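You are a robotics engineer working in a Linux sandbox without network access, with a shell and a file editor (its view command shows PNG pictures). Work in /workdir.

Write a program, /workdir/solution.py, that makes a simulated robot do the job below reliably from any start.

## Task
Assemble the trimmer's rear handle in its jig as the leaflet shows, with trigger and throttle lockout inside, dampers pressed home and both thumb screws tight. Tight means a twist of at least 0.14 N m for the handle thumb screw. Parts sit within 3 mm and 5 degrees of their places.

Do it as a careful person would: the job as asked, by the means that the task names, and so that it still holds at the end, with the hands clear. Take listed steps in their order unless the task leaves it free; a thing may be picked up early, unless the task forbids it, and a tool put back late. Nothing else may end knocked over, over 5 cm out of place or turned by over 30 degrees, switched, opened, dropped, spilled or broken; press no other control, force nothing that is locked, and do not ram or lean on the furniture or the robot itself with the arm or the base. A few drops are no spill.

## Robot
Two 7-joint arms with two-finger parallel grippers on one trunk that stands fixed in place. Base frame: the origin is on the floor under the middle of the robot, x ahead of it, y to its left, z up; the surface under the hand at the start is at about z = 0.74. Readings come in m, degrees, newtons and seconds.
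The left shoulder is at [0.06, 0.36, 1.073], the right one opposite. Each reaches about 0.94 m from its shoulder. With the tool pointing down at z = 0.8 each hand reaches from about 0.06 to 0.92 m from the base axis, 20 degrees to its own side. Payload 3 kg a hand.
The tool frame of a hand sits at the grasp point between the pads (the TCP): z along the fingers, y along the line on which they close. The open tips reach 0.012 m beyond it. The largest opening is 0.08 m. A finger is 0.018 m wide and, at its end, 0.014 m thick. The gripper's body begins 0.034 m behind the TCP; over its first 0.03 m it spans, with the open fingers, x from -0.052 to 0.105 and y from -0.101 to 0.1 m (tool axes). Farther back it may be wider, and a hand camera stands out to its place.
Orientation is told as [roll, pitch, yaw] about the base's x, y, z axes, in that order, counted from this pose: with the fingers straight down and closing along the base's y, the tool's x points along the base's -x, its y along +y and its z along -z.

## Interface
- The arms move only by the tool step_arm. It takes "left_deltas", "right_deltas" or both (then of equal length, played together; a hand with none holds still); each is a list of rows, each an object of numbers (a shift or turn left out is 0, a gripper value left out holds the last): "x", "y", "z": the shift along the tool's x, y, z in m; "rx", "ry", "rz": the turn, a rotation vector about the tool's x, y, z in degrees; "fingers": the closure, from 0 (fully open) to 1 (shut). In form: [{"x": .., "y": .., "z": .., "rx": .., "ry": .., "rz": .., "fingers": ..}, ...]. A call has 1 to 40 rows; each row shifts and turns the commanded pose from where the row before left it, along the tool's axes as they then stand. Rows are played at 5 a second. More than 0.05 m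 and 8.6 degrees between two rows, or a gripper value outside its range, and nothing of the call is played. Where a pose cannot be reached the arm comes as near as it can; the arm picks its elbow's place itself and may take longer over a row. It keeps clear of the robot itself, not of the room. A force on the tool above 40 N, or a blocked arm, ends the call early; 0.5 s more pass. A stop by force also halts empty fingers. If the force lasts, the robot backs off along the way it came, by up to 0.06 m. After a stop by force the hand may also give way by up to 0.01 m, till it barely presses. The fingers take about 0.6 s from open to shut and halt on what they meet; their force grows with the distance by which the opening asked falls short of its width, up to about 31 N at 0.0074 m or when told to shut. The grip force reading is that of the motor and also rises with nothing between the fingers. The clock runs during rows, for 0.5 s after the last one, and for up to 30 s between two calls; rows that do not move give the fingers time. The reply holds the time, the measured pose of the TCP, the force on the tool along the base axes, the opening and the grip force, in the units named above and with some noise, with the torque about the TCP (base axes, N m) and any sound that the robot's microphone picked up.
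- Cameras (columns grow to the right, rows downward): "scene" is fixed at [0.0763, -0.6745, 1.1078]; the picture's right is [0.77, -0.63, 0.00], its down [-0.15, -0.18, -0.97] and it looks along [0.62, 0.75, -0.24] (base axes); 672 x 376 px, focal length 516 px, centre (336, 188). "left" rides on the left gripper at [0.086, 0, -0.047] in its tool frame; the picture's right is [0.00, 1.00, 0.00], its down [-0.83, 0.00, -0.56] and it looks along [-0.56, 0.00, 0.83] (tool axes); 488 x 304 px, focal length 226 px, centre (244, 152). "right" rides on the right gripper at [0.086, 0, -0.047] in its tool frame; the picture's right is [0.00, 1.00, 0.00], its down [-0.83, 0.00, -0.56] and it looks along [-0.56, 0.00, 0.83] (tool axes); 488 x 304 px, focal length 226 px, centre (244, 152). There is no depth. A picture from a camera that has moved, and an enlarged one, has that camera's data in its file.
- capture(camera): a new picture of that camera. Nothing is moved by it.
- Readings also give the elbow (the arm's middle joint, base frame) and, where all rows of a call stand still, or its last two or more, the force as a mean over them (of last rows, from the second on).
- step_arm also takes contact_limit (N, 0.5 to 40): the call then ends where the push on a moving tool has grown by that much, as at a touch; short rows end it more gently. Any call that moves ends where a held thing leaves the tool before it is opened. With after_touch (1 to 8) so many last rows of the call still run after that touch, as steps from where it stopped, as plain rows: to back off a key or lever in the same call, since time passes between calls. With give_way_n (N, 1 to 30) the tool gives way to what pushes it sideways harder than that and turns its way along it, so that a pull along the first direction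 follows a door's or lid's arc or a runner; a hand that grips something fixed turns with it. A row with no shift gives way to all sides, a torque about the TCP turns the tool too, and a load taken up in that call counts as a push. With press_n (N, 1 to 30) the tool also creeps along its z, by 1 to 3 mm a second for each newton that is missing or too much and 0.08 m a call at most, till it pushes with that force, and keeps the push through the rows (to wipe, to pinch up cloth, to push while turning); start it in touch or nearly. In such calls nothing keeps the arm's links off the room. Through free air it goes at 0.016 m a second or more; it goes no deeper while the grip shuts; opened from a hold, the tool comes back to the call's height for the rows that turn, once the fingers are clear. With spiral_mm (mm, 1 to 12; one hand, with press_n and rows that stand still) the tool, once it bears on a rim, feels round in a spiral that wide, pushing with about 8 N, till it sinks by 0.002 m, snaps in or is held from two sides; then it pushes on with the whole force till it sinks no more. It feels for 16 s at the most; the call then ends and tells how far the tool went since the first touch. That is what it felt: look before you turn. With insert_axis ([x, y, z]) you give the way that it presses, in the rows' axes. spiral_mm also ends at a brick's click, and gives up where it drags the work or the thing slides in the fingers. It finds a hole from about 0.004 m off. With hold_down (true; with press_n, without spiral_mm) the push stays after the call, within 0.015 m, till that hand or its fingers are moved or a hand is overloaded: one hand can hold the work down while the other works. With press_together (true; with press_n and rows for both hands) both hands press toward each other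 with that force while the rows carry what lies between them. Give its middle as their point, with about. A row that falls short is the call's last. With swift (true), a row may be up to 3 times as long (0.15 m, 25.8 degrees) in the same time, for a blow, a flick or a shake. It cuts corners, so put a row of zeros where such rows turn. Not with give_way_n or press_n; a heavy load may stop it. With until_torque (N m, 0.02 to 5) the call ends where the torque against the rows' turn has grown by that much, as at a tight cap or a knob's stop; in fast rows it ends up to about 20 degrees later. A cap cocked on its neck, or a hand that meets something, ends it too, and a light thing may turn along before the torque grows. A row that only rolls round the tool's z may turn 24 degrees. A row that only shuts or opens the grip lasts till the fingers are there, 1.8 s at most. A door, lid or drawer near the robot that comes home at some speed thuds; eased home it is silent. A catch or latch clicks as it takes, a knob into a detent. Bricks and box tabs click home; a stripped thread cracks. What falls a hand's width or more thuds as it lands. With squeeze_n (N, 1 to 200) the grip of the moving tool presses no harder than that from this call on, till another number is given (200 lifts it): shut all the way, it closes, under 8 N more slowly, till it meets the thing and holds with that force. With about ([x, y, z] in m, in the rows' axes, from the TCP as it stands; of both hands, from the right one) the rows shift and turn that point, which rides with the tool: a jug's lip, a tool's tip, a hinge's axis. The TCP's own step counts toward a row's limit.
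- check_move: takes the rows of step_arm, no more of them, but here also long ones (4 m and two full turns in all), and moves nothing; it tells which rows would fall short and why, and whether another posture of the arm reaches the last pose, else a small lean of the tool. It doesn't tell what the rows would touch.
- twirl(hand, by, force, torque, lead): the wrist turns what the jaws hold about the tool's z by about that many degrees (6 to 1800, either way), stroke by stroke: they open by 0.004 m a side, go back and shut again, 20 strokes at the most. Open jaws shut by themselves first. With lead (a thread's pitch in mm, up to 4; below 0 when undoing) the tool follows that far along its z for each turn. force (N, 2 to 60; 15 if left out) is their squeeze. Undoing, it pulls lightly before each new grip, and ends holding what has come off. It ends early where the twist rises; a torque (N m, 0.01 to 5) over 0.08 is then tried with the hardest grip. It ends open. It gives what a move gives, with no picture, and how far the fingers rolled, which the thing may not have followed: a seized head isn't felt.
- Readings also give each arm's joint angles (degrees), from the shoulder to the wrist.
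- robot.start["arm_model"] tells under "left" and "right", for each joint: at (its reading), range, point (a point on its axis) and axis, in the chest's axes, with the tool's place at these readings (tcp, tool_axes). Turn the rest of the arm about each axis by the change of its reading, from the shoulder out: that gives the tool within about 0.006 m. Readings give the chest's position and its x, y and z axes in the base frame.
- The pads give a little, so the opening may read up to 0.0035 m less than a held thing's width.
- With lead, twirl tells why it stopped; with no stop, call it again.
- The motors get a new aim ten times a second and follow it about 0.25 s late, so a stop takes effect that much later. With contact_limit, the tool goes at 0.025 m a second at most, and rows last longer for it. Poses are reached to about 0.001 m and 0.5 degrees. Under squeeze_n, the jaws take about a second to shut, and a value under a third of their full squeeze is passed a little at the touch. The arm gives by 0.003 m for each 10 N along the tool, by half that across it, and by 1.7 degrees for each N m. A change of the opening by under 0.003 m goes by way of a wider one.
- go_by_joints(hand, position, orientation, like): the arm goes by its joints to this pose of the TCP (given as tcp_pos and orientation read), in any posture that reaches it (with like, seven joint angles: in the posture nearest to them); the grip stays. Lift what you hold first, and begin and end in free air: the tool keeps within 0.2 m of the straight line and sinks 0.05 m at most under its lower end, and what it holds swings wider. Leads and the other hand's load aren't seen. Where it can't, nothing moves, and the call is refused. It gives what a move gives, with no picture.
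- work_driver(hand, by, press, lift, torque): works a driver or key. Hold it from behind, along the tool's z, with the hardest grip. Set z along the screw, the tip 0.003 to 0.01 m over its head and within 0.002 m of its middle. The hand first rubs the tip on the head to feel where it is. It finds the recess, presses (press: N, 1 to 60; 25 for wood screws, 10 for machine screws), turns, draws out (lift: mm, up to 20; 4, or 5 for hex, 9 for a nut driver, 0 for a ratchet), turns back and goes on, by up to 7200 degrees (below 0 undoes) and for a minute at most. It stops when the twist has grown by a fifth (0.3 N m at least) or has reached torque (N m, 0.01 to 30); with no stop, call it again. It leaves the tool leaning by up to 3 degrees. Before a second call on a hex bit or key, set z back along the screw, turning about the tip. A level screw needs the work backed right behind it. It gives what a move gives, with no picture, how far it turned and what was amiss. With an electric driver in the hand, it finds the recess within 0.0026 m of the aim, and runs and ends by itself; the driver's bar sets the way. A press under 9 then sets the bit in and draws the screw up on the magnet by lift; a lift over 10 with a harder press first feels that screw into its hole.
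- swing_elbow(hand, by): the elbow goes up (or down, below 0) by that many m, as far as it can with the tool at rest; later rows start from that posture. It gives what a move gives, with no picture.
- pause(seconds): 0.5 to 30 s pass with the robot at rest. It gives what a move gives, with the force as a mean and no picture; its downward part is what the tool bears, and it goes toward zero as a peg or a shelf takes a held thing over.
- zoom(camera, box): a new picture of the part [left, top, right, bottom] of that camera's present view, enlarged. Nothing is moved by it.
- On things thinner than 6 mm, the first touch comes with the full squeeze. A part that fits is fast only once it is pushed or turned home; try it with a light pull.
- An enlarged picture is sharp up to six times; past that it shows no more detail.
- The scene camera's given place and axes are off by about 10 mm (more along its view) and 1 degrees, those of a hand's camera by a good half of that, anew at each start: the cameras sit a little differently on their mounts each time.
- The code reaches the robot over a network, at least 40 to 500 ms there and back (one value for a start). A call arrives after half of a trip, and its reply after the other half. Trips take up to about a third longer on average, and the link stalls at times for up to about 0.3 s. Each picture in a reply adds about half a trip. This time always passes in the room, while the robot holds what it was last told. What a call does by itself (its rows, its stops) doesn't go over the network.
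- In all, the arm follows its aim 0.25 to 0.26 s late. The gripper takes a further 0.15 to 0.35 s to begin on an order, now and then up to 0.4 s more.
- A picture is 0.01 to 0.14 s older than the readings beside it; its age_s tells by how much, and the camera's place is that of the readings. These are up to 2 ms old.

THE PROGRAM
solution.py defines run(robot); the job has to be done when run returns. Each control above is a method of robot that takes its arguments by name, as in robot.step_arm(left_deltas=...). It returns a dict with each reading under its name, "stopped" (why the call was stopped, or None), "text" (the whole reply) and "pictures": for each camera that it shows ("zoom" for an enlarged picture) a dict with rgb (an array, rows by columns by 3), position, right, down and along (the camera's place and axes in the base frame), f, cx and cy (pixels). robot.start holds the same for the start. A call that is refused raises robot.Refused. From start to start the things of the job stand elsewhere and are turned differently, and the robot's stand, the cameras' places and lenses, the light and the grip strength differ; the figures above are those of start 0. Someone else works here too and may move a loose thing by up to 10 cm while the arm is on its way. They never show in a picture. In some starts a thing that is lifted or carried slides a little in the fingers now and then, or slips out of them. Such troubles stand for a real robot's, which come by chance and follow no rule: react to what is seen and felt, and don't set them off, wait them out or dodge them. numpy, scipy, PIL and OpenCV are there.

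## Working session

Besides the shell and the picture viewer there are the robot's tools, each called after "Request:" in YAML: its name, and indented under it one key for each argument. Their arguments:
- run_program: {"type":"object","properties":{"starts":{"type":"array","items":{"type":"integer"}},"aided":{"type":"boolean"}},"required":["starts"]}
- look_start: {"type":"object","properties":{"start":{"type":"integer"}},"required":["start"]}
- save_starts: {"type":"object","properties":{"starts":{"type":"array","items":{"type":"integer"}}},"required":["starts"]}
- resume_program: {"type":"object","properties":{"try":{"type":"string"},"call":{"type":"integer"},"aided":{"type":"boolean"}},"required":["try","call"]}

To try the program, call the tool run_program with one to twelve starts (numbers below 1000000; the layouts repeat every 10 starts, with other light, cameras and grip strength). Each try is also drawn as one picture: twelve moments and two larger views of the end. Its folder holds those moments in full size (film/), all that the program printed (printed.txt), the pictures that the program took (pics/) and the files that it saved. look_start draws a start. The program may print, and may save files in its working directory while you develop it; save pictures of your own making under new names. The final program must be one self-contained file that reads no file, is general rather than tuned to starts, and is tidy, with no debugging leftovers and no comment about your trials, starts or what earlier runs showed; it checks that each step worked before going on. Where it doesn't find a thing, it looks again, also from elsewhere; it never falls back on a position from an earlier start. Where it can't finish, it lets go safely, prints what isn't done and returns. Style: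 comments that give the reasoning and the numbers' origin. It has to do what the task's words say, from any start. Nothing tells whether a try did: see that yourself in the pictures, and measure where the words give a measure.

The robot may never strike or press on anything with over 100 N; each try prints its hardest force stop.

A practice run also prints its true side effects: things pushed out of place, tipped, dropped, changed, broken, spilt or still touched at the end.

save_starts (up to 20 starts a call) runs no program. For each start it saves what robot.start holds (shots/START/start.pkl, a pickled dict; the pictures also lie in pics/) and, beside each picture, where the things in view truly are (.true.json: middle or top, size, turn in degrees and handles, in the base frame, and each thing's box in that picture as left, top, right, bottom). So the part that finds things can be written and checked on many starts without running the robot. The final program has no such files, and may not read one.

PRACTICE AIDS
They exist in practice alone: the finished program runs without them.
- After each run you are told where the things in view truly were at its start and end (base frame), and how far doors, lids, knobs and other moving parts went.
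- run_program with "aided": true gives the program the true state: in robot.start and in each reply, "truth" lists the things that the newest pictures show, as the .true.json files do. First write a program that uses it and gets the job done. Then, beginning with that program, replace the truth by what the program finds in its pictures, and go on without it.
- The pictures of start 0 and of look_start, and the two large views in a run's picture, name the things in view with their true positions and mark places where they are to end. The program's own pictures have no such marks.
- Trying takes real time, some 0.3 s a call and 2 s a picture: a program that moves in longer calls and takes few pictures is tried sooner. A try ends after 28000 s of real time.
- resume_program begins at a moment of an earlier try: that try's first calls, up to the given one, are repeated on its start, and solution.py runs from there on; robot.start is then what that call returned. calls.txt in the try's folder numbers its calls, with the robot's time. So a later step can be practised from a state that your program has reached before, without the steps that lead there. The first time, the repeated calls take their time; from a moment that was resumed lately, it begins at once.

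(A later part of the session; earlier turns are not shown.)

```bash
cd /workdir; cat src/d_arm.py src/e_plan.py
```

```text
# ---------------------------------------------------------------- moving

FINGERS_DOWN = np.diag([-1.0, 1.0, -1.0, 1.0])
TABLE = 740.0
CRUISE = TABLE + 100  # the TCP's least height on the way: what it holds then clears the bench's tallest things


class Trouble(Exception):
    """A step did not go as planned; the job decides whether to try it again."""


def hand(x, y, z, yaw=0.0, pitch=0.0):
    """A tool pose. A positive pitch raises the camera's side and points the fingers that way."""
    return frame(x, y, z, yaw, pitch) @ FINGERS_DOWN


def pitch_of(tool):
    return math.degrees(math.atan2(tool[2, 0], -tool[2, 2]))


class Link:
    """The robot and its latest reply."""

    def __init__(self, robot):
        self.robot, self.reply = robot, robot.start

    def call(self, control, **arguments):
        try:
            reply = getattr(self.robot, control)(**arguments)
        except self.robot.Refused as refusal:
            raise Trouble(f"{control} was refused: {refusal}") from refusal
        if "time_s" in reply:  # a picture comes without readings
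            self.reply = reply
        return reply


class Arm:
    def __init__(self, link, side):
        self.link, self.side = link, side
        self.sign = 1 if side == "left" else -1
        self.shoulder = np.array([60.0, 360.0 * self.sign, 1073.0])
        self.mount = np.eye(4)  # the true camera in the frame of the told one
        self.offset = np.zeros(3)  # the told camera places are shifted so far against the tool's readings
        self.calibrated, self.table_colour = False, None

    def read(self, name):
        return self.link.reply[f"{self.side}_{name}"]

    @property
    def pose(self):
        pose = frame(*(1000 * np.array(self.read("tcp_pos"))))
        pose[:3, :3] = Rotation.from_euler("xyz", self.read("orientation"), degrees=True).as_matrix()
        return pose @ FINGERS_DOWN

    @property
    def opening(self):
        return 1000 * self.read("opening")

    def stretch(self, tools):
        """The wrist's distance from the shoulder, 719 mm at the most by the arm's model: the wrist lies
        207 mm behind the TCP and 88 mm off the tool's axis."""
        axis = tools[..., :3, 2]
        flange = tools[..., :3, 3] - 207 * axis - self.shoulder
        along = (flange * axis).sum(-1)
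        return np.hypot(np.linalg.norm(flange - along[..., None] * axis, axis=-1) - 88, along)

    def twist(self, tools):
        """The last joint's turn from the middle of its range, which ends 164 degrees either way."""
        bearing = np.arctan2(tools[..., 1, 3] - self.shoulder[1], tools[..., 0, 3] - self.shoulder[0])
        return wrap(np.degrees(np.arctan2(-tools[..., 0, 1], tools[..., 1, 1]) - bearing) + 45 * self.sign)

    def reaches(self, tools):
        return (self.stretch(tools) < 713) & (np.abs(self.twist(tools)) < 152)

    def rows(self, poses, step=45.0):
        """Rows that lead in straight lines from the present pose through these."""
        rows, now = [], self.pose
        for pose in poses:
            change = as_six(inv(now) @ pose)
            count = int(max(np.linalg.norm(change[:3]) / step, np.linalg.norm(change[3:]) / 8)) + 1
            for k in range(count):
                shift = nudge(change * k / count)[:3, :3].T @ change[:3] / count / 1000
                rows.append(dict(zip(("x", "y", "z", "rx", "ry", "rz"), map(float, [*shift, *change[3:] / count]))))
            now = pose
        return rows

    def play(self, rows, **options):
        """Plays the rows; returns why they stopped early, or None."""
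        for first in range(0, len(rows), 40):
            reply = self.link.call("step_arm", **{f"{self.side}_deltas": rows[first:first + 40]}, **options)
            if reply["stopped"]:
                return reply["stopped"]
        return None

    def miss(self, pose):
        """How far the tool is from the pose: the shift along the base's axes, and the angle."""
        return pose[:3, 3] - self.pose[:3, 3], np.linalg.norm(as_six(inv(self.pose) @ pose)[3:])

    def move(self, *poses, opening=None, step=45.0):
        """Moves through free air."""
        for _ in range(3):
            rows = self.rows(poses, step) + [{"z": 0.0}]
            if opening is not None:
                rows[0]["fingers"] = 1 - opening / 80
            stopped = self.play(rows)
            if stopped:
                raise Trouble(f"the {self.side} arm {stopped}")
            shift, angle = self.miss(poses[-1])
            if np.linalg.norm(shift) < 2.5 and angle < 1.5:
                return
            if np.linalg.norm(shift) > 25 or angle > 15:
                break
            poses = poses[-1:]
        raise Trouble(f"the {self.side} arm fell {np.linalg.norm(shift):.0f} mm and {angle:.0f} degrees short")

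    def align(self, pose, within, point=(0, 0, 0), tries=12):
        """Brings a point of the tool over its place. The joints stick and slip by about a millimetre,
        but the readings are ten times finer, so part of the miss is made up until it is small."""
        for _ in range(tries):
            shift, angle = self.miss(pose)
            if np.linalg.norm((carry(pose, point) - carry(self.pose, point))[:2]) < within \
                    and abs(shift[2]) < 1 and angle < 0.7:
                return
            self.play(self.rows([self.pose @ nudge(0.6 * as_six(inv(self.pose) @ pose))]))

    def route(self, goal, load=None):
        """Poses up, across and down to the goal. The turn goes the way the last joint allows, and the
        way is drawn in where it would leave the reach or swing the load (points in the tool's frame)
        out toward the leaflet."""
        start = self.pose
        height = max(start[2, 3], goal[2, 3], CRUISE)
        bearings = [math.degrees(math.atan2(*(pose[:2, 3] - self.shoulder[:2])[::-1])) for pose in (start, goal)]
        turn = self.twist(goal) - self.twist(start) + bearings[1] - bearings[0]
        lean = pitch_of(goal) - pitch_of(start)
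        distance = np.linalg.norm(goal[:2, 3] - start[:2, 3])
        if distance < 15 and abs(turn) < 10 and abs(lean) < 5:
            return [goal]
        poses = [raised(start, min(CRUISE, height) - start[2, 3])] if start[2, 3] < CRUISE - 5 else []
        low, high = max(start[2, 3], CRUISE), max(goal[2, 3], CRUISE)
        count = int(max(distance / 42, math.hypot(turn, lean) / 7.5)) + 1
        for share in np.arange(1, count + 1) / count:
            x, y = start[:2, 3] + share * (goal[:2, 3] - start[:2, 3])
            pose = hand(x, y, low + share * (high - low), yaw_of(start) + share * turn, pitch_of(start) + share * lean)
            if load is not None:
                limit = max(carry(start, load)[:, 0].max(), carry(goal, load)[:, 0].max())
                pose[0, 3] -= max(0.0, carry(pose, load)[:, 0].max() - max(limit, 930))
            while self.stretch(pose) > 714:
                pose[:2, 3] += 0.005 * (self.shoulder[:2] - pose[:2, 3])
            poses.append(pose)
        return poses + [goal]

    def travel(self, goal, load=None, opening=None):
        self.move(*self.route(goal, load), opening=opening)

    def park(self):
        """Out of the other arm's way and out of the light."""
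        goal = hand(430, 470 * self.sign, 940, yaw_of(self.pose))
        goal = hand(*goal[:3, 3], yaw_of(goal) + np.clip(self.twist(goal), -120, 120) - self.twist(goal))
        if np.linalg.norm(self.miss(goal)[0]) > 20:
            self.travel(goal)

    def set_opening(self, opening, **options):
        self.play([{"fingers": float(np.clip(1 - opening / 80, 0, 1))}], **options)

    def look_wide(self):
        return View(self, [(left, top, left + 244, top + 152) for top in (0, 152) for left in (0, 244)])

    def look(self, points, margin=6.0):
        """A picture enlarged as far as these points, with a margin in mm, still fit into it."""
        told = self.link.robot.start["pictures"][self.side]
        camera = self.pose @ CAMERA @ self.mount
        seen = carry(inv(camera), points)
        pixels = Lens((304, 488), told["f"], (244, 152)).pixels(seen).clip(0, (488, 304))
        low, high = pixels.min(0), pixels.max(0)
        need = (high - low + 2 * margin * told["f"] / np.median(seen[:, 2])) / (61, 38)
        size = np.clip(np.ceil(need.max()), 1, 8) * np.array([61, 38])
        corner = np.round((low + high - size) / 2).clip(0, (488, 304) - size)
        return View(self, [(*corner, *corner + size)])


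def eye_on(point, yaw, pitch, distance):
    """The tool pose whose camera looks straight at the point from that distance."""
    turned = hand(0, 0, 0, yaw, pitch)
    return frame(*(point - carry(turned @ CAMERA, (0, 0, distance)))) @ turned


# ---------------------------------------------------------------- planning

PLAYS = (4.0, 3.0, 2.0, 1.0)  # room between each open finger and the part: as much of it as there is space for


class Heights:
    """How high things stand over each square millimetre of the bench."""
    CORNER, SHAPE = np.array([400, -750]), (750, 1400)

    def __init__(self, grid=None):
        self.grid = np.zeros(self.SHAPE, np.float32) if grid is None else grid.copy()

    def stamp(self, solid, pose):
        corners = carry(pose, solid.vertices)
        cells = np.round(16 * (corners[:, :2] - self.CORNER)).astype(np.int32)[:, ::-1]
        layer = np.zeros_like(self.grid)
        upward = [solid.faces[k] for k in np.flatnonzero(solid.normals @ pose[2, :3] > 1e-6)]
        for face in sorted(upward, key=lambda face: corners[face, 2].max()):
            cv2.fillPoly(layer, [cells[face]], float(corners[face, 2].max()), shift=4)
        np.maximum(self.grid, layer, out=self.grid)
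        return self

    def at(self, points):
        cells = np.round(points[..., :2] - self.CORNER).astype(int).clip(0, np.array(self.SHAPE) - 1)
        return self.grid[cells[..., 0], cells[..., 1]]

    def clears(self, tools, opening, margin=0.8):
        """For each tool pose, whether the hand stays over everything."""
        points = underside(opening, margin) @ tools[..., :3, :3].swapaxes(-1, -2) + tools[..., None, :3, 3]
        return (points[..., 2] - self.at(points) > 0.75).all(-1)

    def widest(self, tool, width):
        """The opening that leaves the most play round a part of that width."""
        return next((width + 2 * play for play in PLAYS if self.clears(tool, width + 2 * play)), width + 2 * PLAYS[-1])


@functools.cache
def underside(opening, margin):
    """Points on the hand's lower faces, in the tool's frame, widened by the margin (measured in pictures)."""
    def patch(x0, x1, y0, y1, z, spacing):
        xs, ys = (np.linspace(a - margin, b + margin, int((b - a) / spacing) + 2) for a, b in ((x0, x1), (y0, y1)))
        return np.array([(x, y, z) for x in xs for y in ys])

    inner = opening / 2
    finger = np.vstack([patch(-5.5 + margin, 5.5 - margin, inner, inner + 14, 12, 3),  # its corners are rounded
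                        patch(-9, 9, inner, inner + 14, 9.5, 3), patch(-10, 10, inner, inner + 24, -12, 6)])
    return np.vstack([finger, finger * (1, -1, 1), patch(-22, 22, -101, 101, -31, 11), patch(-52, -22, -30, 30, -41, 10),
                      patch(80, 97, -13, 13, -48, 9), patch(110, 110, -13, 13, -66, 9)])


class Grips:
    """Every way to take an upright part from above: tool poses in the part's frame, widths and costs.

    The tool may lean about the line on which the fingers close, which adds up to 80 mm to its reach.
    """

    def __init__(self, kind):
        tools, table = [], []
        stand = frame(700, 0, TABLE)
        own = Heights().stamp(kind.solid, stand)
        styles = itertools.product((-12, -6, 0, 6, 12, 18, 24, 30, 36), kind.tips)
        for style, (pitch, tips) in enumerate(styles):
            for (x, y, direction, width, cost), flip in itertools.product(kind.grips, (-90, 90)):
                tool = hand(0, 0, 0, direction + flip, pitch)
                lift = tips - carry(tool, underside(0, 0)[underside(0, 0)[:, 2] > 0])[:, 2].min()
                depth = kind.solid.height - lift - carry(tool, (0, 0, 12))[2]  # how much of the pads' length holds
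                tool = frame(*((x, y) - carry(tool, (0, 0, 12 - min(depth, 16) / 2))[:2]), lift) @ tool
                if depth > 3.8 and own.clears(stand @ tool, width + 2 * PLAYS[2], 0):
                    tools.append(tool)
                    table.append((width, style, cost + (pitch / 15) ** 2 + 0.3 * (pitch < 0) + (6 / depth) ** 2))
        self.tools = np.array(tools)
        self.widths, self.styles, self.costs = np.array(table).T

    def costs_at(self, pose, heights, arms, least=2.0):
        """The cost of each grip for each arm with the part at that pose; infinite where it can't be."""
        tools = pose @ self.tools
        costs = np.array([np.where(arm.reaches(tools), (np.maximum(arm.stretch(tools) - 685, 0) / 14) ** 2
                                   + np.maximum(np.abs(arm.twist(tools)) - 125, 0) / 25, np.inf) for arm in arms])
        for width in np.unique(self.widths):
            some = np.flatnonzero((self.widths == width) & np.isfinite(costs).any(0))
            for play, margin, cost in ((4, 5, 1.5), (4, 0.8, 1.5), (2, 0.8, 3), (least, 0, np.inf)):
                some = some[~heights.clears(tools[some], width + 2 * play, margin)]
                costs[:, some] += cost
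        return costs


grips_of = functools.cache(Grips)
Transfer = collections.namedtuple("Transfer", "cost arm grip width goal")


def best_transfer(kind, arms, taking, goal, leaving):
    """The cheapest arm and grip, given their costs where the part is taken and where it is left."""
    grips = grips_of(kind)
    last = np.tile(np.arange(len(grips.costs)), (len(arms), 1))
    if kind.any_yaw:  # a round part may be left turned any way, so by any grip of the same lean and depth
        for style in np.unique(grips.styles):
            same = np.flatnonzero(grips.styles == style)
            last[:, same] = same[leaving[:, same].argmin(1)][:, None]
    total = taking + np.take_along_axis(leaving, last, 1) + grips.costs
    a, g = np.unravel_index(total.argmin(), total.shape)
    return Transfer(total[a, g], arms[a], grips.tools[g], grips.widths[g],
                    goal @ grips.tools[last[a, g]] @ inv(grips.tools[g]))
```

```bash
cd /workdir; cat src/f_job.py
```

```text
# ---------------------------------------------------------------- the job

HOVER = 60.0  # from this far over a grip the camera sees the part clear of the open fingers


def wall_top(points):
    """Which silhouette points of the lower shell lie on its wall's top, away from gaps and shadows."""
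    x, y, z = points.T
    gaps = [(x > x0) & (x < x1) & (y > y0) & (y < y1) for x0, x1, y0, y1 in WALL_GAPS]
    return (z > WALL - 0.01) & ~np.any(gaps, 0)


def note(*things):
    print(*[np.round(t, 2) if isinstance(t, (np.ndarray, float, np.floating)) else t for t in things])


class Part:
    def __init__(self, kind, pose):
        self.kind, self.pose, self.fitted = kind, pose, False

    @property
    def points(self):
        return carry(self.pose, self.kind.solid.vertices)

    @property
    def middle(self):
        return carry(self.pose, self.kind.solid.middle)


class Job:
    def __init__(self, robot):
        self.link = Link(robot)
        self.arms = [Arm(self.link, "right"), Arm(self.link, "left")]
        self.jig, self.parts, self.views = None, [], []

    @property
    def table(self):
        return self.jig[2, 3] - BOARD

    def use(self, arm):
        for other in self.arms:
            if other is not arm:
                other.park()

    # -------- getting to know the bench

    def viewpoint(self, arm, point, turn, pitch, distance):
        """The reachable pose that looks at the point most nearly as asked; turn counts from the arm's bearing."""
        bearing = math.degrees(math.atan2(point[1] - arm.shoulder[1], point[0] - arm.shoulder[0]))
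        options = [(abs(more) / 25 + abs(p - pitch) / 12 + (d - distance) / 60, eye_on(point, bearing + turn + more, p, d))
                   for more in range(-90, 91, 15) for p in range(-20, 56, 6) for d in distance + np.arange(0, 181, 30)]
        options = [(cost, pose) for cost, pose in options
                   if arm.reaches(pose) and arm.stretch(pose) < 705 and pose[2, 3] > CRUISE]
        if not options:
            raise Trouble(f"the {arm.side} camera can't be turned on {np.round(point)}")
        return min(options, key=lambda option: option[0])[1]

    def scan(self, arm, places):
        """Wide views straight down on the bench."""
        self.use(arm)
        views = []
        for x, y in places:
            arm.travel(eye_on(np.array([x, y, TABLE]), 180, 34, 330), opening=80)
            views.append(arm.look_wide())
        if arm.table_colour is None:
            # Bare table is most of what lies in front of the robot.
            spots = np.array([(x, y, TABLE) for x in range(600, 930, 5) for y in range(-450, 200, 5)])
            arm.table_colour = np.median(np.vstack([
                sample(View.joined(view.tiles), view.project(spots))[view.contains(view.project(spots)), :2]
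                for view in views]), 0)
        return views

    def find_jig(self, views):
        """The two shells have one outline; the lower one has the brass nuts."""
        found = []
        for view in views:
            for score, pose in detect(LOWER_SHELL, view, TABLE + BOARD):
                pose, _ = refine(LOWER_SHELL, [view], pose, 10, (8, 8, 1, 0.01, 0.01, 8))
                rings = np.vstack([np.c_[circle(4.4, x, y), np.full(32, WALL)] for x, y in INSERTS])
                brass = np.nan_to_num(sample(view.likeness("yellow"), view.project(carry(pose, rings)))).mean()
                if brass > 0.15:
                    found.append((score + brass, pose))
        return max(found, key=lambda item: item[0])[1] if found else None

    def calibrate(self, arm, jig):
        """Looks at both ends of the lower shell from several sides, and fits the camera's mount and the
        jig's pose at once."""
        corners = carry(jig, LOWER_SHELL.solid.vertices)
        views = []
        for end, turn, pitch in ((1, 180, 34), (-1, 170, 10), (1, 130, 4), (-1, 70, 10), (1, 10, 4), (-1, -50, 16)):
            point = carry(jig, (-5 + 65 * end, -5, WALL))
            arm.travel(self.viewpoint(arm, point, -arm.sign * turn, pitch, 190))
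            views.append(arm.look(corners[np.linalg.norm(corners - point, axis=1) < 110], 0))

        arm.offset = np.mean([view.offset for view in views], 0)

        def solve(jig, mount, reach, height):
            def in_cameras(x):
                return [inv(view.nominal @ mount @ nudge(x[:6])) @ jig @ frame(*x[6:]) for view in views]

            # The task gives the mount's error as some 6 mm and 0.6 degrees.
            x, share = fit(LOWER_SHELL, views, in_cameras, (6, 6, 8, 1, 1, 1, 10, 10, height, 3), reach, wall_top)
            note('calibrated', arm.side, as_six(mount @ nudge(x[:6])), as_six(jig @ frame(*x[6:])), share)
            if share < 0.6:
                raise Trouble("the lower shell doesn't fit its pictures")
            return jig @ frame(*x[6:]), mount @ nudge(x[:6])

        jig, mount = solve(jig, np.eye(4), 20, 3)
        if self.jig is not None:
            _, arm.mount = solve(self.jig, mount, 4, 0.05)
            arm.calibrated = True
            return self.jig
        # Pictures from above hardly tell a higher board from a lower camera; a touch through the window does.
        touch = hand(*carry(jig, (0, -12, 12)), yaw_of(jig) + 90)
        arm.travel(raised(touch, 8), opening=0)
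        if not self.lower(arm, raised(touch, -8), 2):
            raise Trouble("the jig's board isn't felt")
        rise = carry(arm.pose, (0, 0, 12))[2] - jig[2, 3]
        arm.move(raised(arm.pose, HOVER))
        jig, arm.mount = solve(raised(jig, rise), mount, 4, 0.05)
        arm.calibrated = True
        return jig

    def survey(self):
        rows = [(680, -420), (820, -280), (680, -120)], [(680, 310), (820, 170), (680, 40)]
        for arm, places in zip(self.arms, rows):
            views = self.scan(arm, places)
            self.jig = self.calibrate(arm, self.find_jig(views) if self.jig is None else self.jig)
            self.views += views
        # Of two parts that look alike the larger or plainer one comes first, and can't be found twice.
        for kind in (UPPER_SHELL, LOCKOUT, TRIGGER, SWITCH, GUIDE, DAMPER, SCREW, SPRING):
            count = sum(kind is other for other, _ in STEPS)
            found = self.candidates(kind, self.views)
            note(kind.name, [(round(s, 2), *p[:2, 3].round().astype(int).tolist(), round(yaw_of(p))) for s, p in found[:4]])
            self.parts += [Part(kind, pose) for _, pose in found[:count]]
        self.map_bench(self.views)

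    def candidates(self, kind, views):
        """Places where the views agree that such a part stands on the table, best first, as (score, pose)."""
        found = []
        for view in views:
            explained = JIG.mask(view, inv(view.camera) @ self.jig)
            for part in self.parts:
                explained |= part.kind.solid.mask(view, inv(view.camera) @ part.pose)
            for score, pose in detect(kind, view, self.table):
                if explained[kind.solid.mask(view, inv(view.camera) @ pose) > 0].mean() < 0.4:
                    found.append((score, pose, view))
        found.sort(key=lambda item: -item[0])
        places = []
        while found:
            score, pose, view = found[0]
            middle = carry(pose, kind.solid.middle)
            near = [np.linalg.norm(carry(other, kind.solid.middle) - middle) < 6 + 0.3 * kind.solid.radius
                    for _, other, _ in found]
            found = [item for item, close in zip(found, near) if not close]
            if self.on_bare_table(kind, pose, view):
                if kind is not SPRING:
                    pose = refine(kind, [view], pose, 4, (3, 3, 0.01, 0.01, 0.01, 6))[0]
                places.append((score + 0.1 * min(sum(near) - 1, 2), pose))
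        return sorted(places, key=lambda place: -place[0])

    @staticmethod
    def on_bare_table(kind, pose, view):
        """Whether there is table round the part, as there isn't round the leaflet's drawings."""
        size = view.scale(pose[:3, 3])
        distance = cv2.distanceTransform(1 - kind.solid.mask(view, inv(view.camera) @ pose), cv2.DIST_L2, 3)
        around = (distance > 5 * size) & (distance < 15 * size) & ~view.fingers()
        a, b, _ = view.colours()
        return around.any() and (np.hypot(a, b)[around] < 0.15).mean() > 0.3

    def map_bench(self, views):
        """Notes where the table is bare, and how high the things that aren't parts may stand."""
        cells = np.stack(np.meshgrid(*[np.arange(0, n, 2.0) for n in Heights.SHAPE], indexing="ij"), -1)
        spots = np.dstack([cells + Heights.CORNER + 0.5, np.full(cells.shape[:2], self.table + 3)])
        strange = []
        for view in views:
            a, b, light = view.colours()
            picture = np.where(view.fingers(), np.nan, np.maximum(np.hypot(a, b) / 0.13, -light / 0.9))
            strange.append(sample(picture.astype(np.float32), view.project(spots), np.nan))
        strange = np.fmin.reduce(strange)  # table seen from one side is table
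        known = Heights().stamp(JIG, self.jig)
        for part in self.parts:
            known.stamp(part.kind.solid, part.pose)
        known = cv2.dilate(known.grid[::2, ::2], np.ones((9, 9))) > 0
        taken = cv2.morphologyEx(((strange > 1) & ~known).astype(np.uint8), cv2.MORPH_OPEN, np.ones((2, 2)))
        taken = cv2.morphologyEx(taken, cv2.MORPH_CLOSE, np.ones((9, 9))) > 0
        x = spots[..., 0]
        on_bench = carry(inv(self.jig), spots)[..., 1] > -FRONT
        bare = ~taken & (np.isfinite(strange) | known) & on_bench
        # Behind the last bare spot of each strip stands the leaflet, leaning away by 28 degrees.
        back = np.maximum(np.where(bare, x, 0).max(0), self.jig[0, 3] + 120)
        heights = np.maximum(1.88 * (x - back), 0)
        count, labels = cv2.connectedComponents((taken & on_bench & (x < back)).astype(np.uint8))
        for thing in (labels == label for label in range(1, count)):
            size = sorted(cv2.minAreaRect(2 * np.argwhere(thing).astype(np.float32))[1])
            heights[thing] = BLOCK[2] if np.allclose(size, BLOCK[:2], atol=14) else TALLEST
        self.others, self.bare = (np.kron(grid, np.ones((2, 2))).astype(np.float32)
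                                  for grid in (self.table + heights, bare))

    def heights(self, without=None):
        heights = Heights(self.others).stamp(JIG, self.jig)
        for part in self.parts:
            if part is not without:
                heights.stamp(part.kind.solid, part.pose)
        return heights

    # -------- choosing how to move a part

    def free_spots(self, part, heights):
        """A few places, well apart, with bare table all round for the part and the fingers."""
        free = ((self.bare > 0) & (heights.grid < self.table + 1)).astype(np.uint8)
        room = cv2.distanceTransform(free, cv2.DIST_L2, 5)
        xs, ys = np.mgrid[560:860:10, -450:400:10].reshape(2, -1)
        spots = np.c_[xs, ys][Heights(room).at(np.c_[xs, ys]) > min(part.kind.solid.radius + 25, 65)]
        # Near the robot, and on the way from the part to the jig.
        order = (spots[:, 0] + 0.3 * np.linalg.norm(spots - part.middle[:2], axis=1)
                 + 0.5 * np.linalg.norm(spots - self.jig[:2, 3], axis=1)).argsort()
        chosen = []
        for spot in spots[order]:
            if all(np.linalg.norm(spot - other) > 55 for other in chosen):
                chosen.append(spot)
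        return chosen[:12], Heights(room)

    def plan(self, part, seat):
        """The part's next transfer: straight to its seat where one grip serves at both ends, else to a
        free spot from which one does. Returns it and whether it ends at the seat."""
        kind, heights = part.kind, self.heights(part)
        grips = grips_of(kind)
        taking = grips.costs_at(part.pose, heights, self.arms)
        for costs, arm in zip(taking, self.arms):  # of equal grips, the one that the hand is nearest to
            tools = part.pose @ grips.tools
            costs += np.abs(arm.twist(tools) - arm.twist(arm.pose)) / 400
            costs += 0.6 * (np.linalg.norm(tools[:, :3, :] - raised(arm.pose, -HOVER)[:3], axis=(1, 2)) > 20)
        seating = grips.costs_at(seat, heights, self.arms, 0.5)
        best, direct = best_transfer(kind, self.arms, taking, seat, seating), True
        cost, detour = best.cost, 5.0 if kind is not SCREW else 15.0
        if cost > detour + 3:
            spots, room = self.free_spots(part, heights)
            for spot, yaw in itertools.product(spots, [0] if kind.any_yaw else range(0, 360, 30)):
                rest = frame(*spot, self.table, yaw_of(seat) + yaw) @ frame(*-kind.solid.middle[:2])
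                if room.at(carry(rest, kind.solid.vertices)).min() < 12:
                    continue
                there = grips.costs_at(rest, heights, self.arms)
                first = best_transfer(kind, self.arms, taking, rest, there)
                total = detour + first.cost + best_transfer(kind, self.arms, there, seat, seating).cost
                if total < cost - 0.2:
                    best, direct, cost = first, False, total
        if not np.isfinite(cost):
            raise Trouble(f"there is no way to take the {kind.name}")
        note('plan', kind.name, best.arm.side, 'direct' if direct else f'via {best.goal[:2, 3].round()}', 'cost', cost,
             'pitch', pitch_of(best.grip), 'grip', best.grip[:3, 3], 'stretch', best.arm.stretch(part.pose @ best.grip),
             best.arm.stretch(best.goal @ best.grip))
        return best, direct

    # -------- taking and leaving a part

    def measure(self, part, views, reach=6.0):
        """Fits the part's pose to close views; returns whether it is there."""
        turn = 0.01 if part.kind.any_yaw or part.kind is SPRING else 10
        pose, share = refine(part.kind, views, part.pose, reach, (5, 5, 0.2, 0.01, 0.01, turn))
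        note('  measured', part.kind.name, len(views), as_six(pose), 'change', pose[:3, 3] - part.pose[:3, 3], share)
        if share > 0.4:
            part.pose = pose
        return share > 0.4

    def spring_turn(self, arm, part):
        """Looks straight down the spring's bore, from two sides, to see which way its legs point."""
        views = []
        for turn in (180, 90):
            arm.travel(self.viewpoint(arm, carry(part.pose, (0, 0, 18)), -arm.sign * turn, 34, 170))
            views.append(arm.look(part.points))
        pose, share = refine(BORE, views, part.pose, 3, (3, 3, 0.3, 0.01, 0.01, 0.01))
        if share < 0.5:
            raise Trouble("the return spring isn't where it was")
        part.pose = turn_spring(views, pose)
        note('  spring', as_six(part.pose), share, [round(yaw_of(turn_spring([v], refine(BORE, [v], pose, 1, (1, 1, 0.01, 0.01, 0.01, 0.01))[0])), 1) for v in views])

    def approach(self, part, seat):
        """Goes over the part and looks, until the plan holds for where the part really is."""
        view = None
        if part.kind is SPRING:
            arm = self.plan(part, seat)[0].arm
            self.use(arm)
            self.spring_turn(arm, part)
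        for _ in range(6):
            transfer, direct = self.plan(part, seat)
            arm, over = transfer.arm, raised(part.pose @ transfer.grip, HOVER)
            shift, angle = arm.miss(over)
            if view and view.arm is arm and np.linalg.norm(shift) < 15 and angle < 15:
                return transfer, direct, view
            self.use(arm)
            arm.travel(over, opening=80)
            view = arm.look(part.points, 12)
            if not self.measure(part, [view]):
                raise Trouble(f"the {part.kind.name} isn't where it was")
        raise Trouble(f"the {part.kind.name} can't be approached")

    def lower(self, arm, goal, limit):
        """Straight down to the goal in short rows; returns whether a touch of that force ended it."""
        stopped = arm.play(arm.rows([goal], 2.0) + [{"z": 0.0}], contact_limit=limit)
        note('    lower', arm.miss(goal)[0], arm.read('ft_force'), stopped and 'touch', self.link.reply.get('heard'))
        return stopped

    def take(self, part, transfer, view):
        """Grips the part; returns its pose in the tool's frame."""
        arm, kind = transfer.arm, part.kind
        pick = part.pose @ transfer.grip
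        above = raised(pick, part.points[:, 2].max() + 19 - pick[2, 3])
        arm.move(above, opening=self.heights(part).widest(pick, transfer.width))
        arm.align(above, 1.0, (0, 0, 12), 4)
        if self.lower(arm, pick, 4) and arm.miss(pick)[0][2] < -1.5:
            raise Trouble(f"the fingers met something over the {kind.name}")
        if not self.measure(part, [view, arm.look(part.points)], 2):
            raise Trouble(f"the {kind.name} isn't between the fingers")
        arm.align(part.pose @ transfer.grip, 0.8, (0, 0, 12), 4)
        arm.set_opening(0)
        arm.play([{"z": 0.0}])
        note('  shut', arm.opening, arm.read('grasp_force'), arm.read('ft_force'))
        if not -4.5 < arm.opening - transfer.width < 3:
            raise Trouble(f"the fingers closed to {arm.opening:.0f} mm on the {kind.name}")
        view = arm.look(part.points)
        pose, share = refine(kind, [view], part.pose, 3, (1, 2, 0.1, 0.5, 0.5, 0.01 if kind.any_yaw or kind is SPRING else 4))
        note('  in hand', as_six(inv(transfer.grip @ inv(view.tool) @ pose)), share)
        return inv(view.tool) @ pose, view

    def check_hold(self, arm, part, held, before):
        """Looks at the part in the fingers, where it may have slid; returns its pose in the tool's frame."""
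        kind = part.kind
        view = View(arm, before.boxes)
        shift, same, best = slide(kind, before, view, held)
        pose, share = refine(kind, [view], view.tool @ held, 4, (2, 0.5, 2, 2, 6, 2), view.tool)
        note('  hold', shift, same, best, 'fit', as_six(inv(view.tool) @ pose @ inv(held)), share, arm.opening)
        if np.linalg.norm(shift) < 0.4 and same > 0.2:
            return held
        if share < 0.25:
            raise Trouble(f"the {kind.name} isn't seen in the fingers")
        return inv(view.tool) @ pose

    def inspect(self, arm):
        """Looks down on the jig. The lower shell has a millimetre of play in it, so it is measured anew."""
        arm.travel(self.viewpoint(arm, carry(self.jig, (0, 0, WALL)), -arm.sign * 180, 34, 180))
        view = arm.look(carry(self.jig, LOWER_SHELL.solid.vertices))
        others = [(part.kind.solid, part.pose) for part in self.parts if part.fitted]
        pose, share = refine(LOWER_SHELL, [view], self.jig, 3, (2, 2, 0.01, 0.01, 0.01, 1), trusted=wall_top, others=others)
        note('  shell', as_six(pose), share, 'change', as_six(inv(self.jig) @ pose))
        if share > 0.4:
            self.jig = pose

    def let_go(self, arm, opening):
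        """Takes the push off (the arm gives 0.3 mm for each newton), opens a little and rises."""
        push = arm.read("ft_force")[2]
        if push > 3:
            arm.play(arm.rows([raised(arm.pose, 0.3 * (push - 1))]))
        arm.set_opening(opening)
        arm.move(raised(arm.pose, 20), step=10)
        arm.move(raised(arm.pose, HOVER - 20), opening=80)

    def insert(self, arm, part, held, seat):
        """Lowers the held part onto its pin or into its pocket, feeling for it if it doesn't go in."""
        kind, goal = part.kind, seat @ inv(held)
        over = raised(goal, kind.entry + 3)
        arm.move(over)
        arm.align(over, 0.45, held[:3, 3], 8)
        note('  aligned', carry(over, held[:3, 3]) - carry(arm.pose, held[:3, 3]), arm.miss(over)[1])
        self.lower(arm, raised(goal, -2), 5)
        gap = -arm.miss(goal)[0][2]
        if gap > 1.5:
            down = [float(v) for v in -arm.pose[2, :3]]
            options = {"spiral_mm": 3} if gap > kind.entry - 4 else {}
            arm.play([{"z": 0.0}] * 10, press_n=25 if kind is DAMPER else 12, insert_axis=down, **options)
            note('    pressed', options, arm.miss(goal)[0], arm.read('ft_force'), self.link.reply.get('heard'), (self.link.reply['stopped'] or '')[28:130])

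    def fetch(self, part, seat):
        for _ in range(4):
            transfer, direct, view = self.approach(part, seat)
            arm, kind = transfer.arm, part.kind
            held, view = self.take(part, transfer, view)
            arm.move(raised(arm.pose, 12), step=6)
            over = raised(transfer.goal @ inv(held), 50)
            arm.travel(over, carry(held, kind.solid.vertices))
            held = self.check_hold(arm, part, held, view)
            if direct:
                self.insert(arm, part, held, transfer.goal)
            else:
                goal = transfer.goal @ inv(held)
                arm.move(raised(goal, 6))
                self.lower(arm, raised(goal, -3), 3)
            part.pose = arm.pose @ held
            self.let_go(arm, self.heights(part).widest(arm.pose, transfer.width))
            pose, share = refine(kind, [arm.look(part.points)], transfer.goal, 3, (2, 2, 2, 1, 1, 4))
            note('  left at', as_six(inv(transfer.goal) @ pose), share, 'time', self.link.reply['time_s'])
            part.pose = transfer.goal
            if direct and kind is SPRING:
                self.spring_turn(arm, part)
            if direct:
                part.fitted = True
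                if kind not in (UPPER_SHELL, SCREW):
                    self.inspect(arm)
                return

    def tighten(self, screw):
        grips = grips_of(SCREW)
        costs = grips.costs_at(screw.pose, self.heights(screw), self.arms) + grips.costs
        costs[:, (np.abs(grips.tools[:, 2, 0]) > 0.01) | (grips.tools[:, 2, 3] < KNOB + 12)] = np.inf
        a, g = np.unravel_index(costs.argmin(), costs.shape)
        arm, pick = self.arms[a], screw.pose @ grips.tools[g]
        self.use(arm)
        arm.travel(raised(pick, 20), opening=32)
        arm.align(raised(pick, 20), 0.5)
        self.lower(arm, pick, 4)
        for _ in range(6):
            reply = self.link.call("twirl", hand=arm.side, by=1800, force=15, torque=0.2, lead=0.8)
            note('  twirl', arm.miss(pick)[0], reply['stopped'], [l for l in reply['text'].split('\n') if not l.startswith(('left_', 'right_', 'chest'))])
            if 'tight' in reply['text'] or 'twist' in reply['text']:
                break
        self.let_go(arm, 32)

    def assemble(self):
        for kind, seat in STEPS:
            seat = self.jig @ seat
            part = min((part for part in self.parts if part.kind is kind and not part.fitted),
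                       key=lambda part: np.linalg.norm(part.middle - seat[:3, 3]))
            self.fetch(part, seat)
            part.fitted = True
            if kind is SCREW:
                self.tighten(part)
        for arm in self.arms:
            arm.park()


def run(robot):
    job = Job(robot)
    job.survey()
    job.assemble()
```

```bash
cd /workdir; ls; ls runs 2>/dev/null | tail -30; cat dev/build.sh dev/rec.py dev/lib.py dev/n.sh dev/show.py; ls dev
```

```text
__pycache__
dev
pics
runs
shots
solution.py
src
start0
tab.py
002_start1
003_start0
004_start0
005_start0
006_start7
007_start7
008_start7
009_start7
010_start0
010_start2
010_start5
011_start0
012_start0
012_start1
012_start3
012_start4
013_start0
013_start3
013_start4
#!/bin/sh
cd /workdir; cat src/[a-z]_*.py > solution.py
for f in "$@"; do cat dev/$f.py >> solution.py; done
python3 -m py_compile solution.py && wc -l solution.py


# ---- development only: records every reply, view and fit
import pickle as _pk, time as _tm, traceback as _tb, sys as _sys
_run=run; _VIEWS=[]; _FITS=[]; _JOB=[]; _REC=[]
class _Rec:
    def __init__(s,robot): s._r=robot; s.start=robot.start; s.Refused=robot.Refused; s.log=[]
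    def __getattr__(s,name):
        def f(**k):
            try: r=getattr(s._r,name)(**k)
            except s._r.Refused as e: s.log.append((name,k,str(e))); raise
            s.log.append((name,k,r)); return r
        return f
_vi=View.__init__
def _vinit(s,arm,tiles):
    _vi(s,arm,tiles); s.id=len(_VIEWS); n=len(_REC[0].log)
    _VIEWS.append((arm.side,list(range(n-len(tiles),n)),_sys._getframe(1 if _sys._getframe(1).f_code.co_name[:4]!='look' else 2).f_code.co_name))
View.__init__=_vinit
_refine=refine
def refine(kind,views,pose,*a,**k):
    out=_refine(kind,views,pose,*a,**k)
    _FITS.append((kind.name,[v.id for v in views],pose,a,{},out,_sys._getframe(1).f_code.co_name)); return out
_ji=Job.__init__
def _jinit(s,robot): _ji(s,robot); _JOB.append(s)
Job.__init__=_jinit
def _meta():
    j=_JOB[0]
    return dict(views=_VIEWS,fits=_FITS,jig=j.jig,offsets={a.side:a.offset for a in j.arms},arms={a.side:(a.mount,None,a.table_colour) for a in j.arms},parts=[(p.kind.name,p.pose,p.fitted) for p in j.parts])
def run(robot):
    rec=_Rec(robot); _REC.append(rec); t=_tm.process_time()
    try: _run(rec)
    except Exception as e: print(repr(e)); note(_tb.format_exc())
    print('calls',len(rec.log),'cpu',round(_tm.process_time()-t,1))
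    for n,k,r in rec.log:
        if isinstance(r,dict):
            if n!='zoom': r['pictures']={}
            for p in r.get('pictures',{}).values(): p['rgb']=cv2.imencode('.png',p['rgb'])[1]
    _pk.dump((robot.start,rec.log),open('log.pkl','wb')); _pk.dump(_meta(),open('meta.pkl','wb'))
    open('notes.txt','w').write('\n'.join(_NOTES)+'\n')
_NOTES=[]
def note(*things):
    def s(t):
        if isinstance(t,np.ndarray): return '['+' '.join(f'{v:.2f}'.rstrip('0').rstrip('.') for v in t.ravel())+']'
        if isinstance(t,(float,np.floating)): return f'{t:.2f}'
        return str(t)
    _NOTES.append(f'{len(_REC[0].log):3d} '+' '.join(map(s,things)))
import glob,pickle,sys,re,time
from PIL import Image
exec(''.join(open(f).read() for f in sorted(glob.glob('/workdir/src/[a-z]_*.py'))))
np.set_printoptions(suppress=True,linewidth=160)
def loadlog(run):
    start,log=pickle.load(open(glob.glob(f'/workdir/runs/{run}*/log.pkl')[0],'rb'))
    for n,k,r in log:
        if isinstance(r,dict):
            for p in r.get('pictures',{}).values(): p['rgb']=cv2.imdecode(p['rgb'],1)
    return start,log
class Done(Exception): pass
class Replay:
    """feeds the recorded replies back; moves are matched loosely"""
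    class Refused(Exception): pass
    def __init__(s,run): s.start,s.log=loadlog(run); s.i=0
    def __getattr__(s,name):
        def f(**k):
            if s.i>=len(s.log): raise Done('log ended')
            n,kk,r=s.log[s.i]; s.i+=1
            if n!=name: raise Done(f'call {s.i}: log has {n}, asked {name}')
            if isinstance(r,str): raise s.Refused(r)
            return r
        return f
_init=View.__init__
ALL=[]
def draw(view,items,gam=0.8):
    im=np.ascontiguousarray((255*(view.rgb/255.)**gam).astype(np.uint8))
    f=view.fingers().astype(np.uint8); im[(f>0)&(cv2.erode(f,np.ones((3,3)))==0)]=(255,0,255)
    for solid,pose in [(s,p) for k,p in items for s,_ in k.looks]:
        ic=inv(view.camera)@pose; p,n=solid.silhouette(view,ic,int(65*solid.radius**.5))
        for x,y in np.round(view.pixels(carry(ic,p))).astype(int): im[y,x]=(0,255,255)
    return np.ascontiguousarray(im[::-1,::-1])
def sheet(ims,out,cols=4):
    h=max(i.shape[0] for i in ims); w=max(i.shape[1] for i in ims); W=np.zeros((h*((len(ims)+cols-1)//cols),w*cols,3),np.uint8)
    for k,im in enumerate(ims): W[k//cols*h:k//cols*h+im.shape[0],k%cols*w:k%cols*w+im.shape[1]]=im
    Image.fromarray(W).save('/workdir/pics/'+out+'.png')
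KINDS={k.name:k for k in [LOWER_SHELL]+[k for k,_ in STEPS]}
class Run:
    """a recorded run's views and fits, rebuilt with the present code"""
    def __init__(s,run):
        s.dir=glob.glob(f'/workdir/runs/{run}*/')[0]
        s.start,s.log=pickle.load(open(s.dir+'log.pkl','rb')); s.meta=m=pickle.load(open(s.dir+'meta.pkl','rb'))
        class R: start=s.start
        s.job=j=Job(R); j.jig=m['jig']; s.fits=m['fits']; s.cache={}
        for a in j.arms: a.mount,_,a.table_colour=m['arms'][a.side]; a.calibrated=True
        for a in j.arms: a.offset=m.get('offsets',{}).get(a.side,np.zeros(3))
    def view(s,i):
        if i not in s.cache:
            side,idx,_=s.meta['views'][i]; s.job.link.reply=next((e[2] for e in s.log[idx[-1]::-1] if isinstance(e[2],dict) and 'left_tcp_pos' in e[2]),s.start)
            tiles=[dict(s.log[k][2]['pictures']['zoom']) for k in idx]
            for t in tiles: t['rgb']=cv2.imdecode(t['rgb'],1)
            it=iter(tiles); s.job.link.call=lambda *a,**k:{'pictures':{'zoom':next(it)}}
            s.cache[i]=V=View(s.job.arms[side=='left'],[s.log[k][1]['box'] for k in idx]); V.call=idx[-1]; V.rgb=View.joined([t['rgb'] for t in tiles]); V.who=_
        return s.cache[i]
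def label(im,t): cv2.putText(im,t,(3,14),0,0.5,(255,255,255),2); cv2.putText(im,t,(3,14),0,0.5,(0,0,0),1); return im
#!/bin/sh
# n.sh RUN pattern
for f in /workdir/runs/$1*/notes.txt; do echo "== $f"; grep -v '^  File\|^    [a-z~^]\|Traceback' $f | grep -E "$2" | cut -c1-${3:-170}; done
# show.py RUN kind-substring[,..] [callers] : overlays of the fits
from lib import *
r=Run(sys.argv[1]); names=sys.argv[2].split(','); callers=sys.argv[3].split(',') if len(sys.argv)>3 and sys.argv[3] else None
lo,hi=(map(int,sys.argv[4].split('-'))) if len(sys.argv)>4 else (0,99999)
last={}
for name,vs,p0,a,k,(p,share),who in r.fits:
    if any(n in name for n in names) and who not in('candidates','find_jig') and (not callers or who in callers): last[vs[-1]]=name,p,share,who
ims=[]
for v,(name,p,share,who) in last.items():
    V=r.view(v)
    if lo<=V.call<=hi: ims.append(label(cv2.resize(draw(V,[(KINDS[name],p)],0.7),(488,304),interpolation=cv2.INTER_AREA),f'{V.call} v{v} {who} {share:.2f}'))
sheet(ims[:20],'a',4); print(len(ims))
V7.pkl
ba.py
ba2.py
base.py
build.sh
cal7.npy
geo.py
lib.py
meta_tmp.pkl
n.sh
o1.py
o2.py
o3.py
o4.py
o5.py
rec.py
remeta.py
s2.py
s3.py
s4.py
s5.py
s6.py
shape.py
sheet.py
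show.py
sweep.npy
t1.py
t10.py
t11.py
t12.py
t13.py
t14.py
t2.py
t3.py
t4.py
t5.py
t6.py
t7.py
t8.py
t9.py
```

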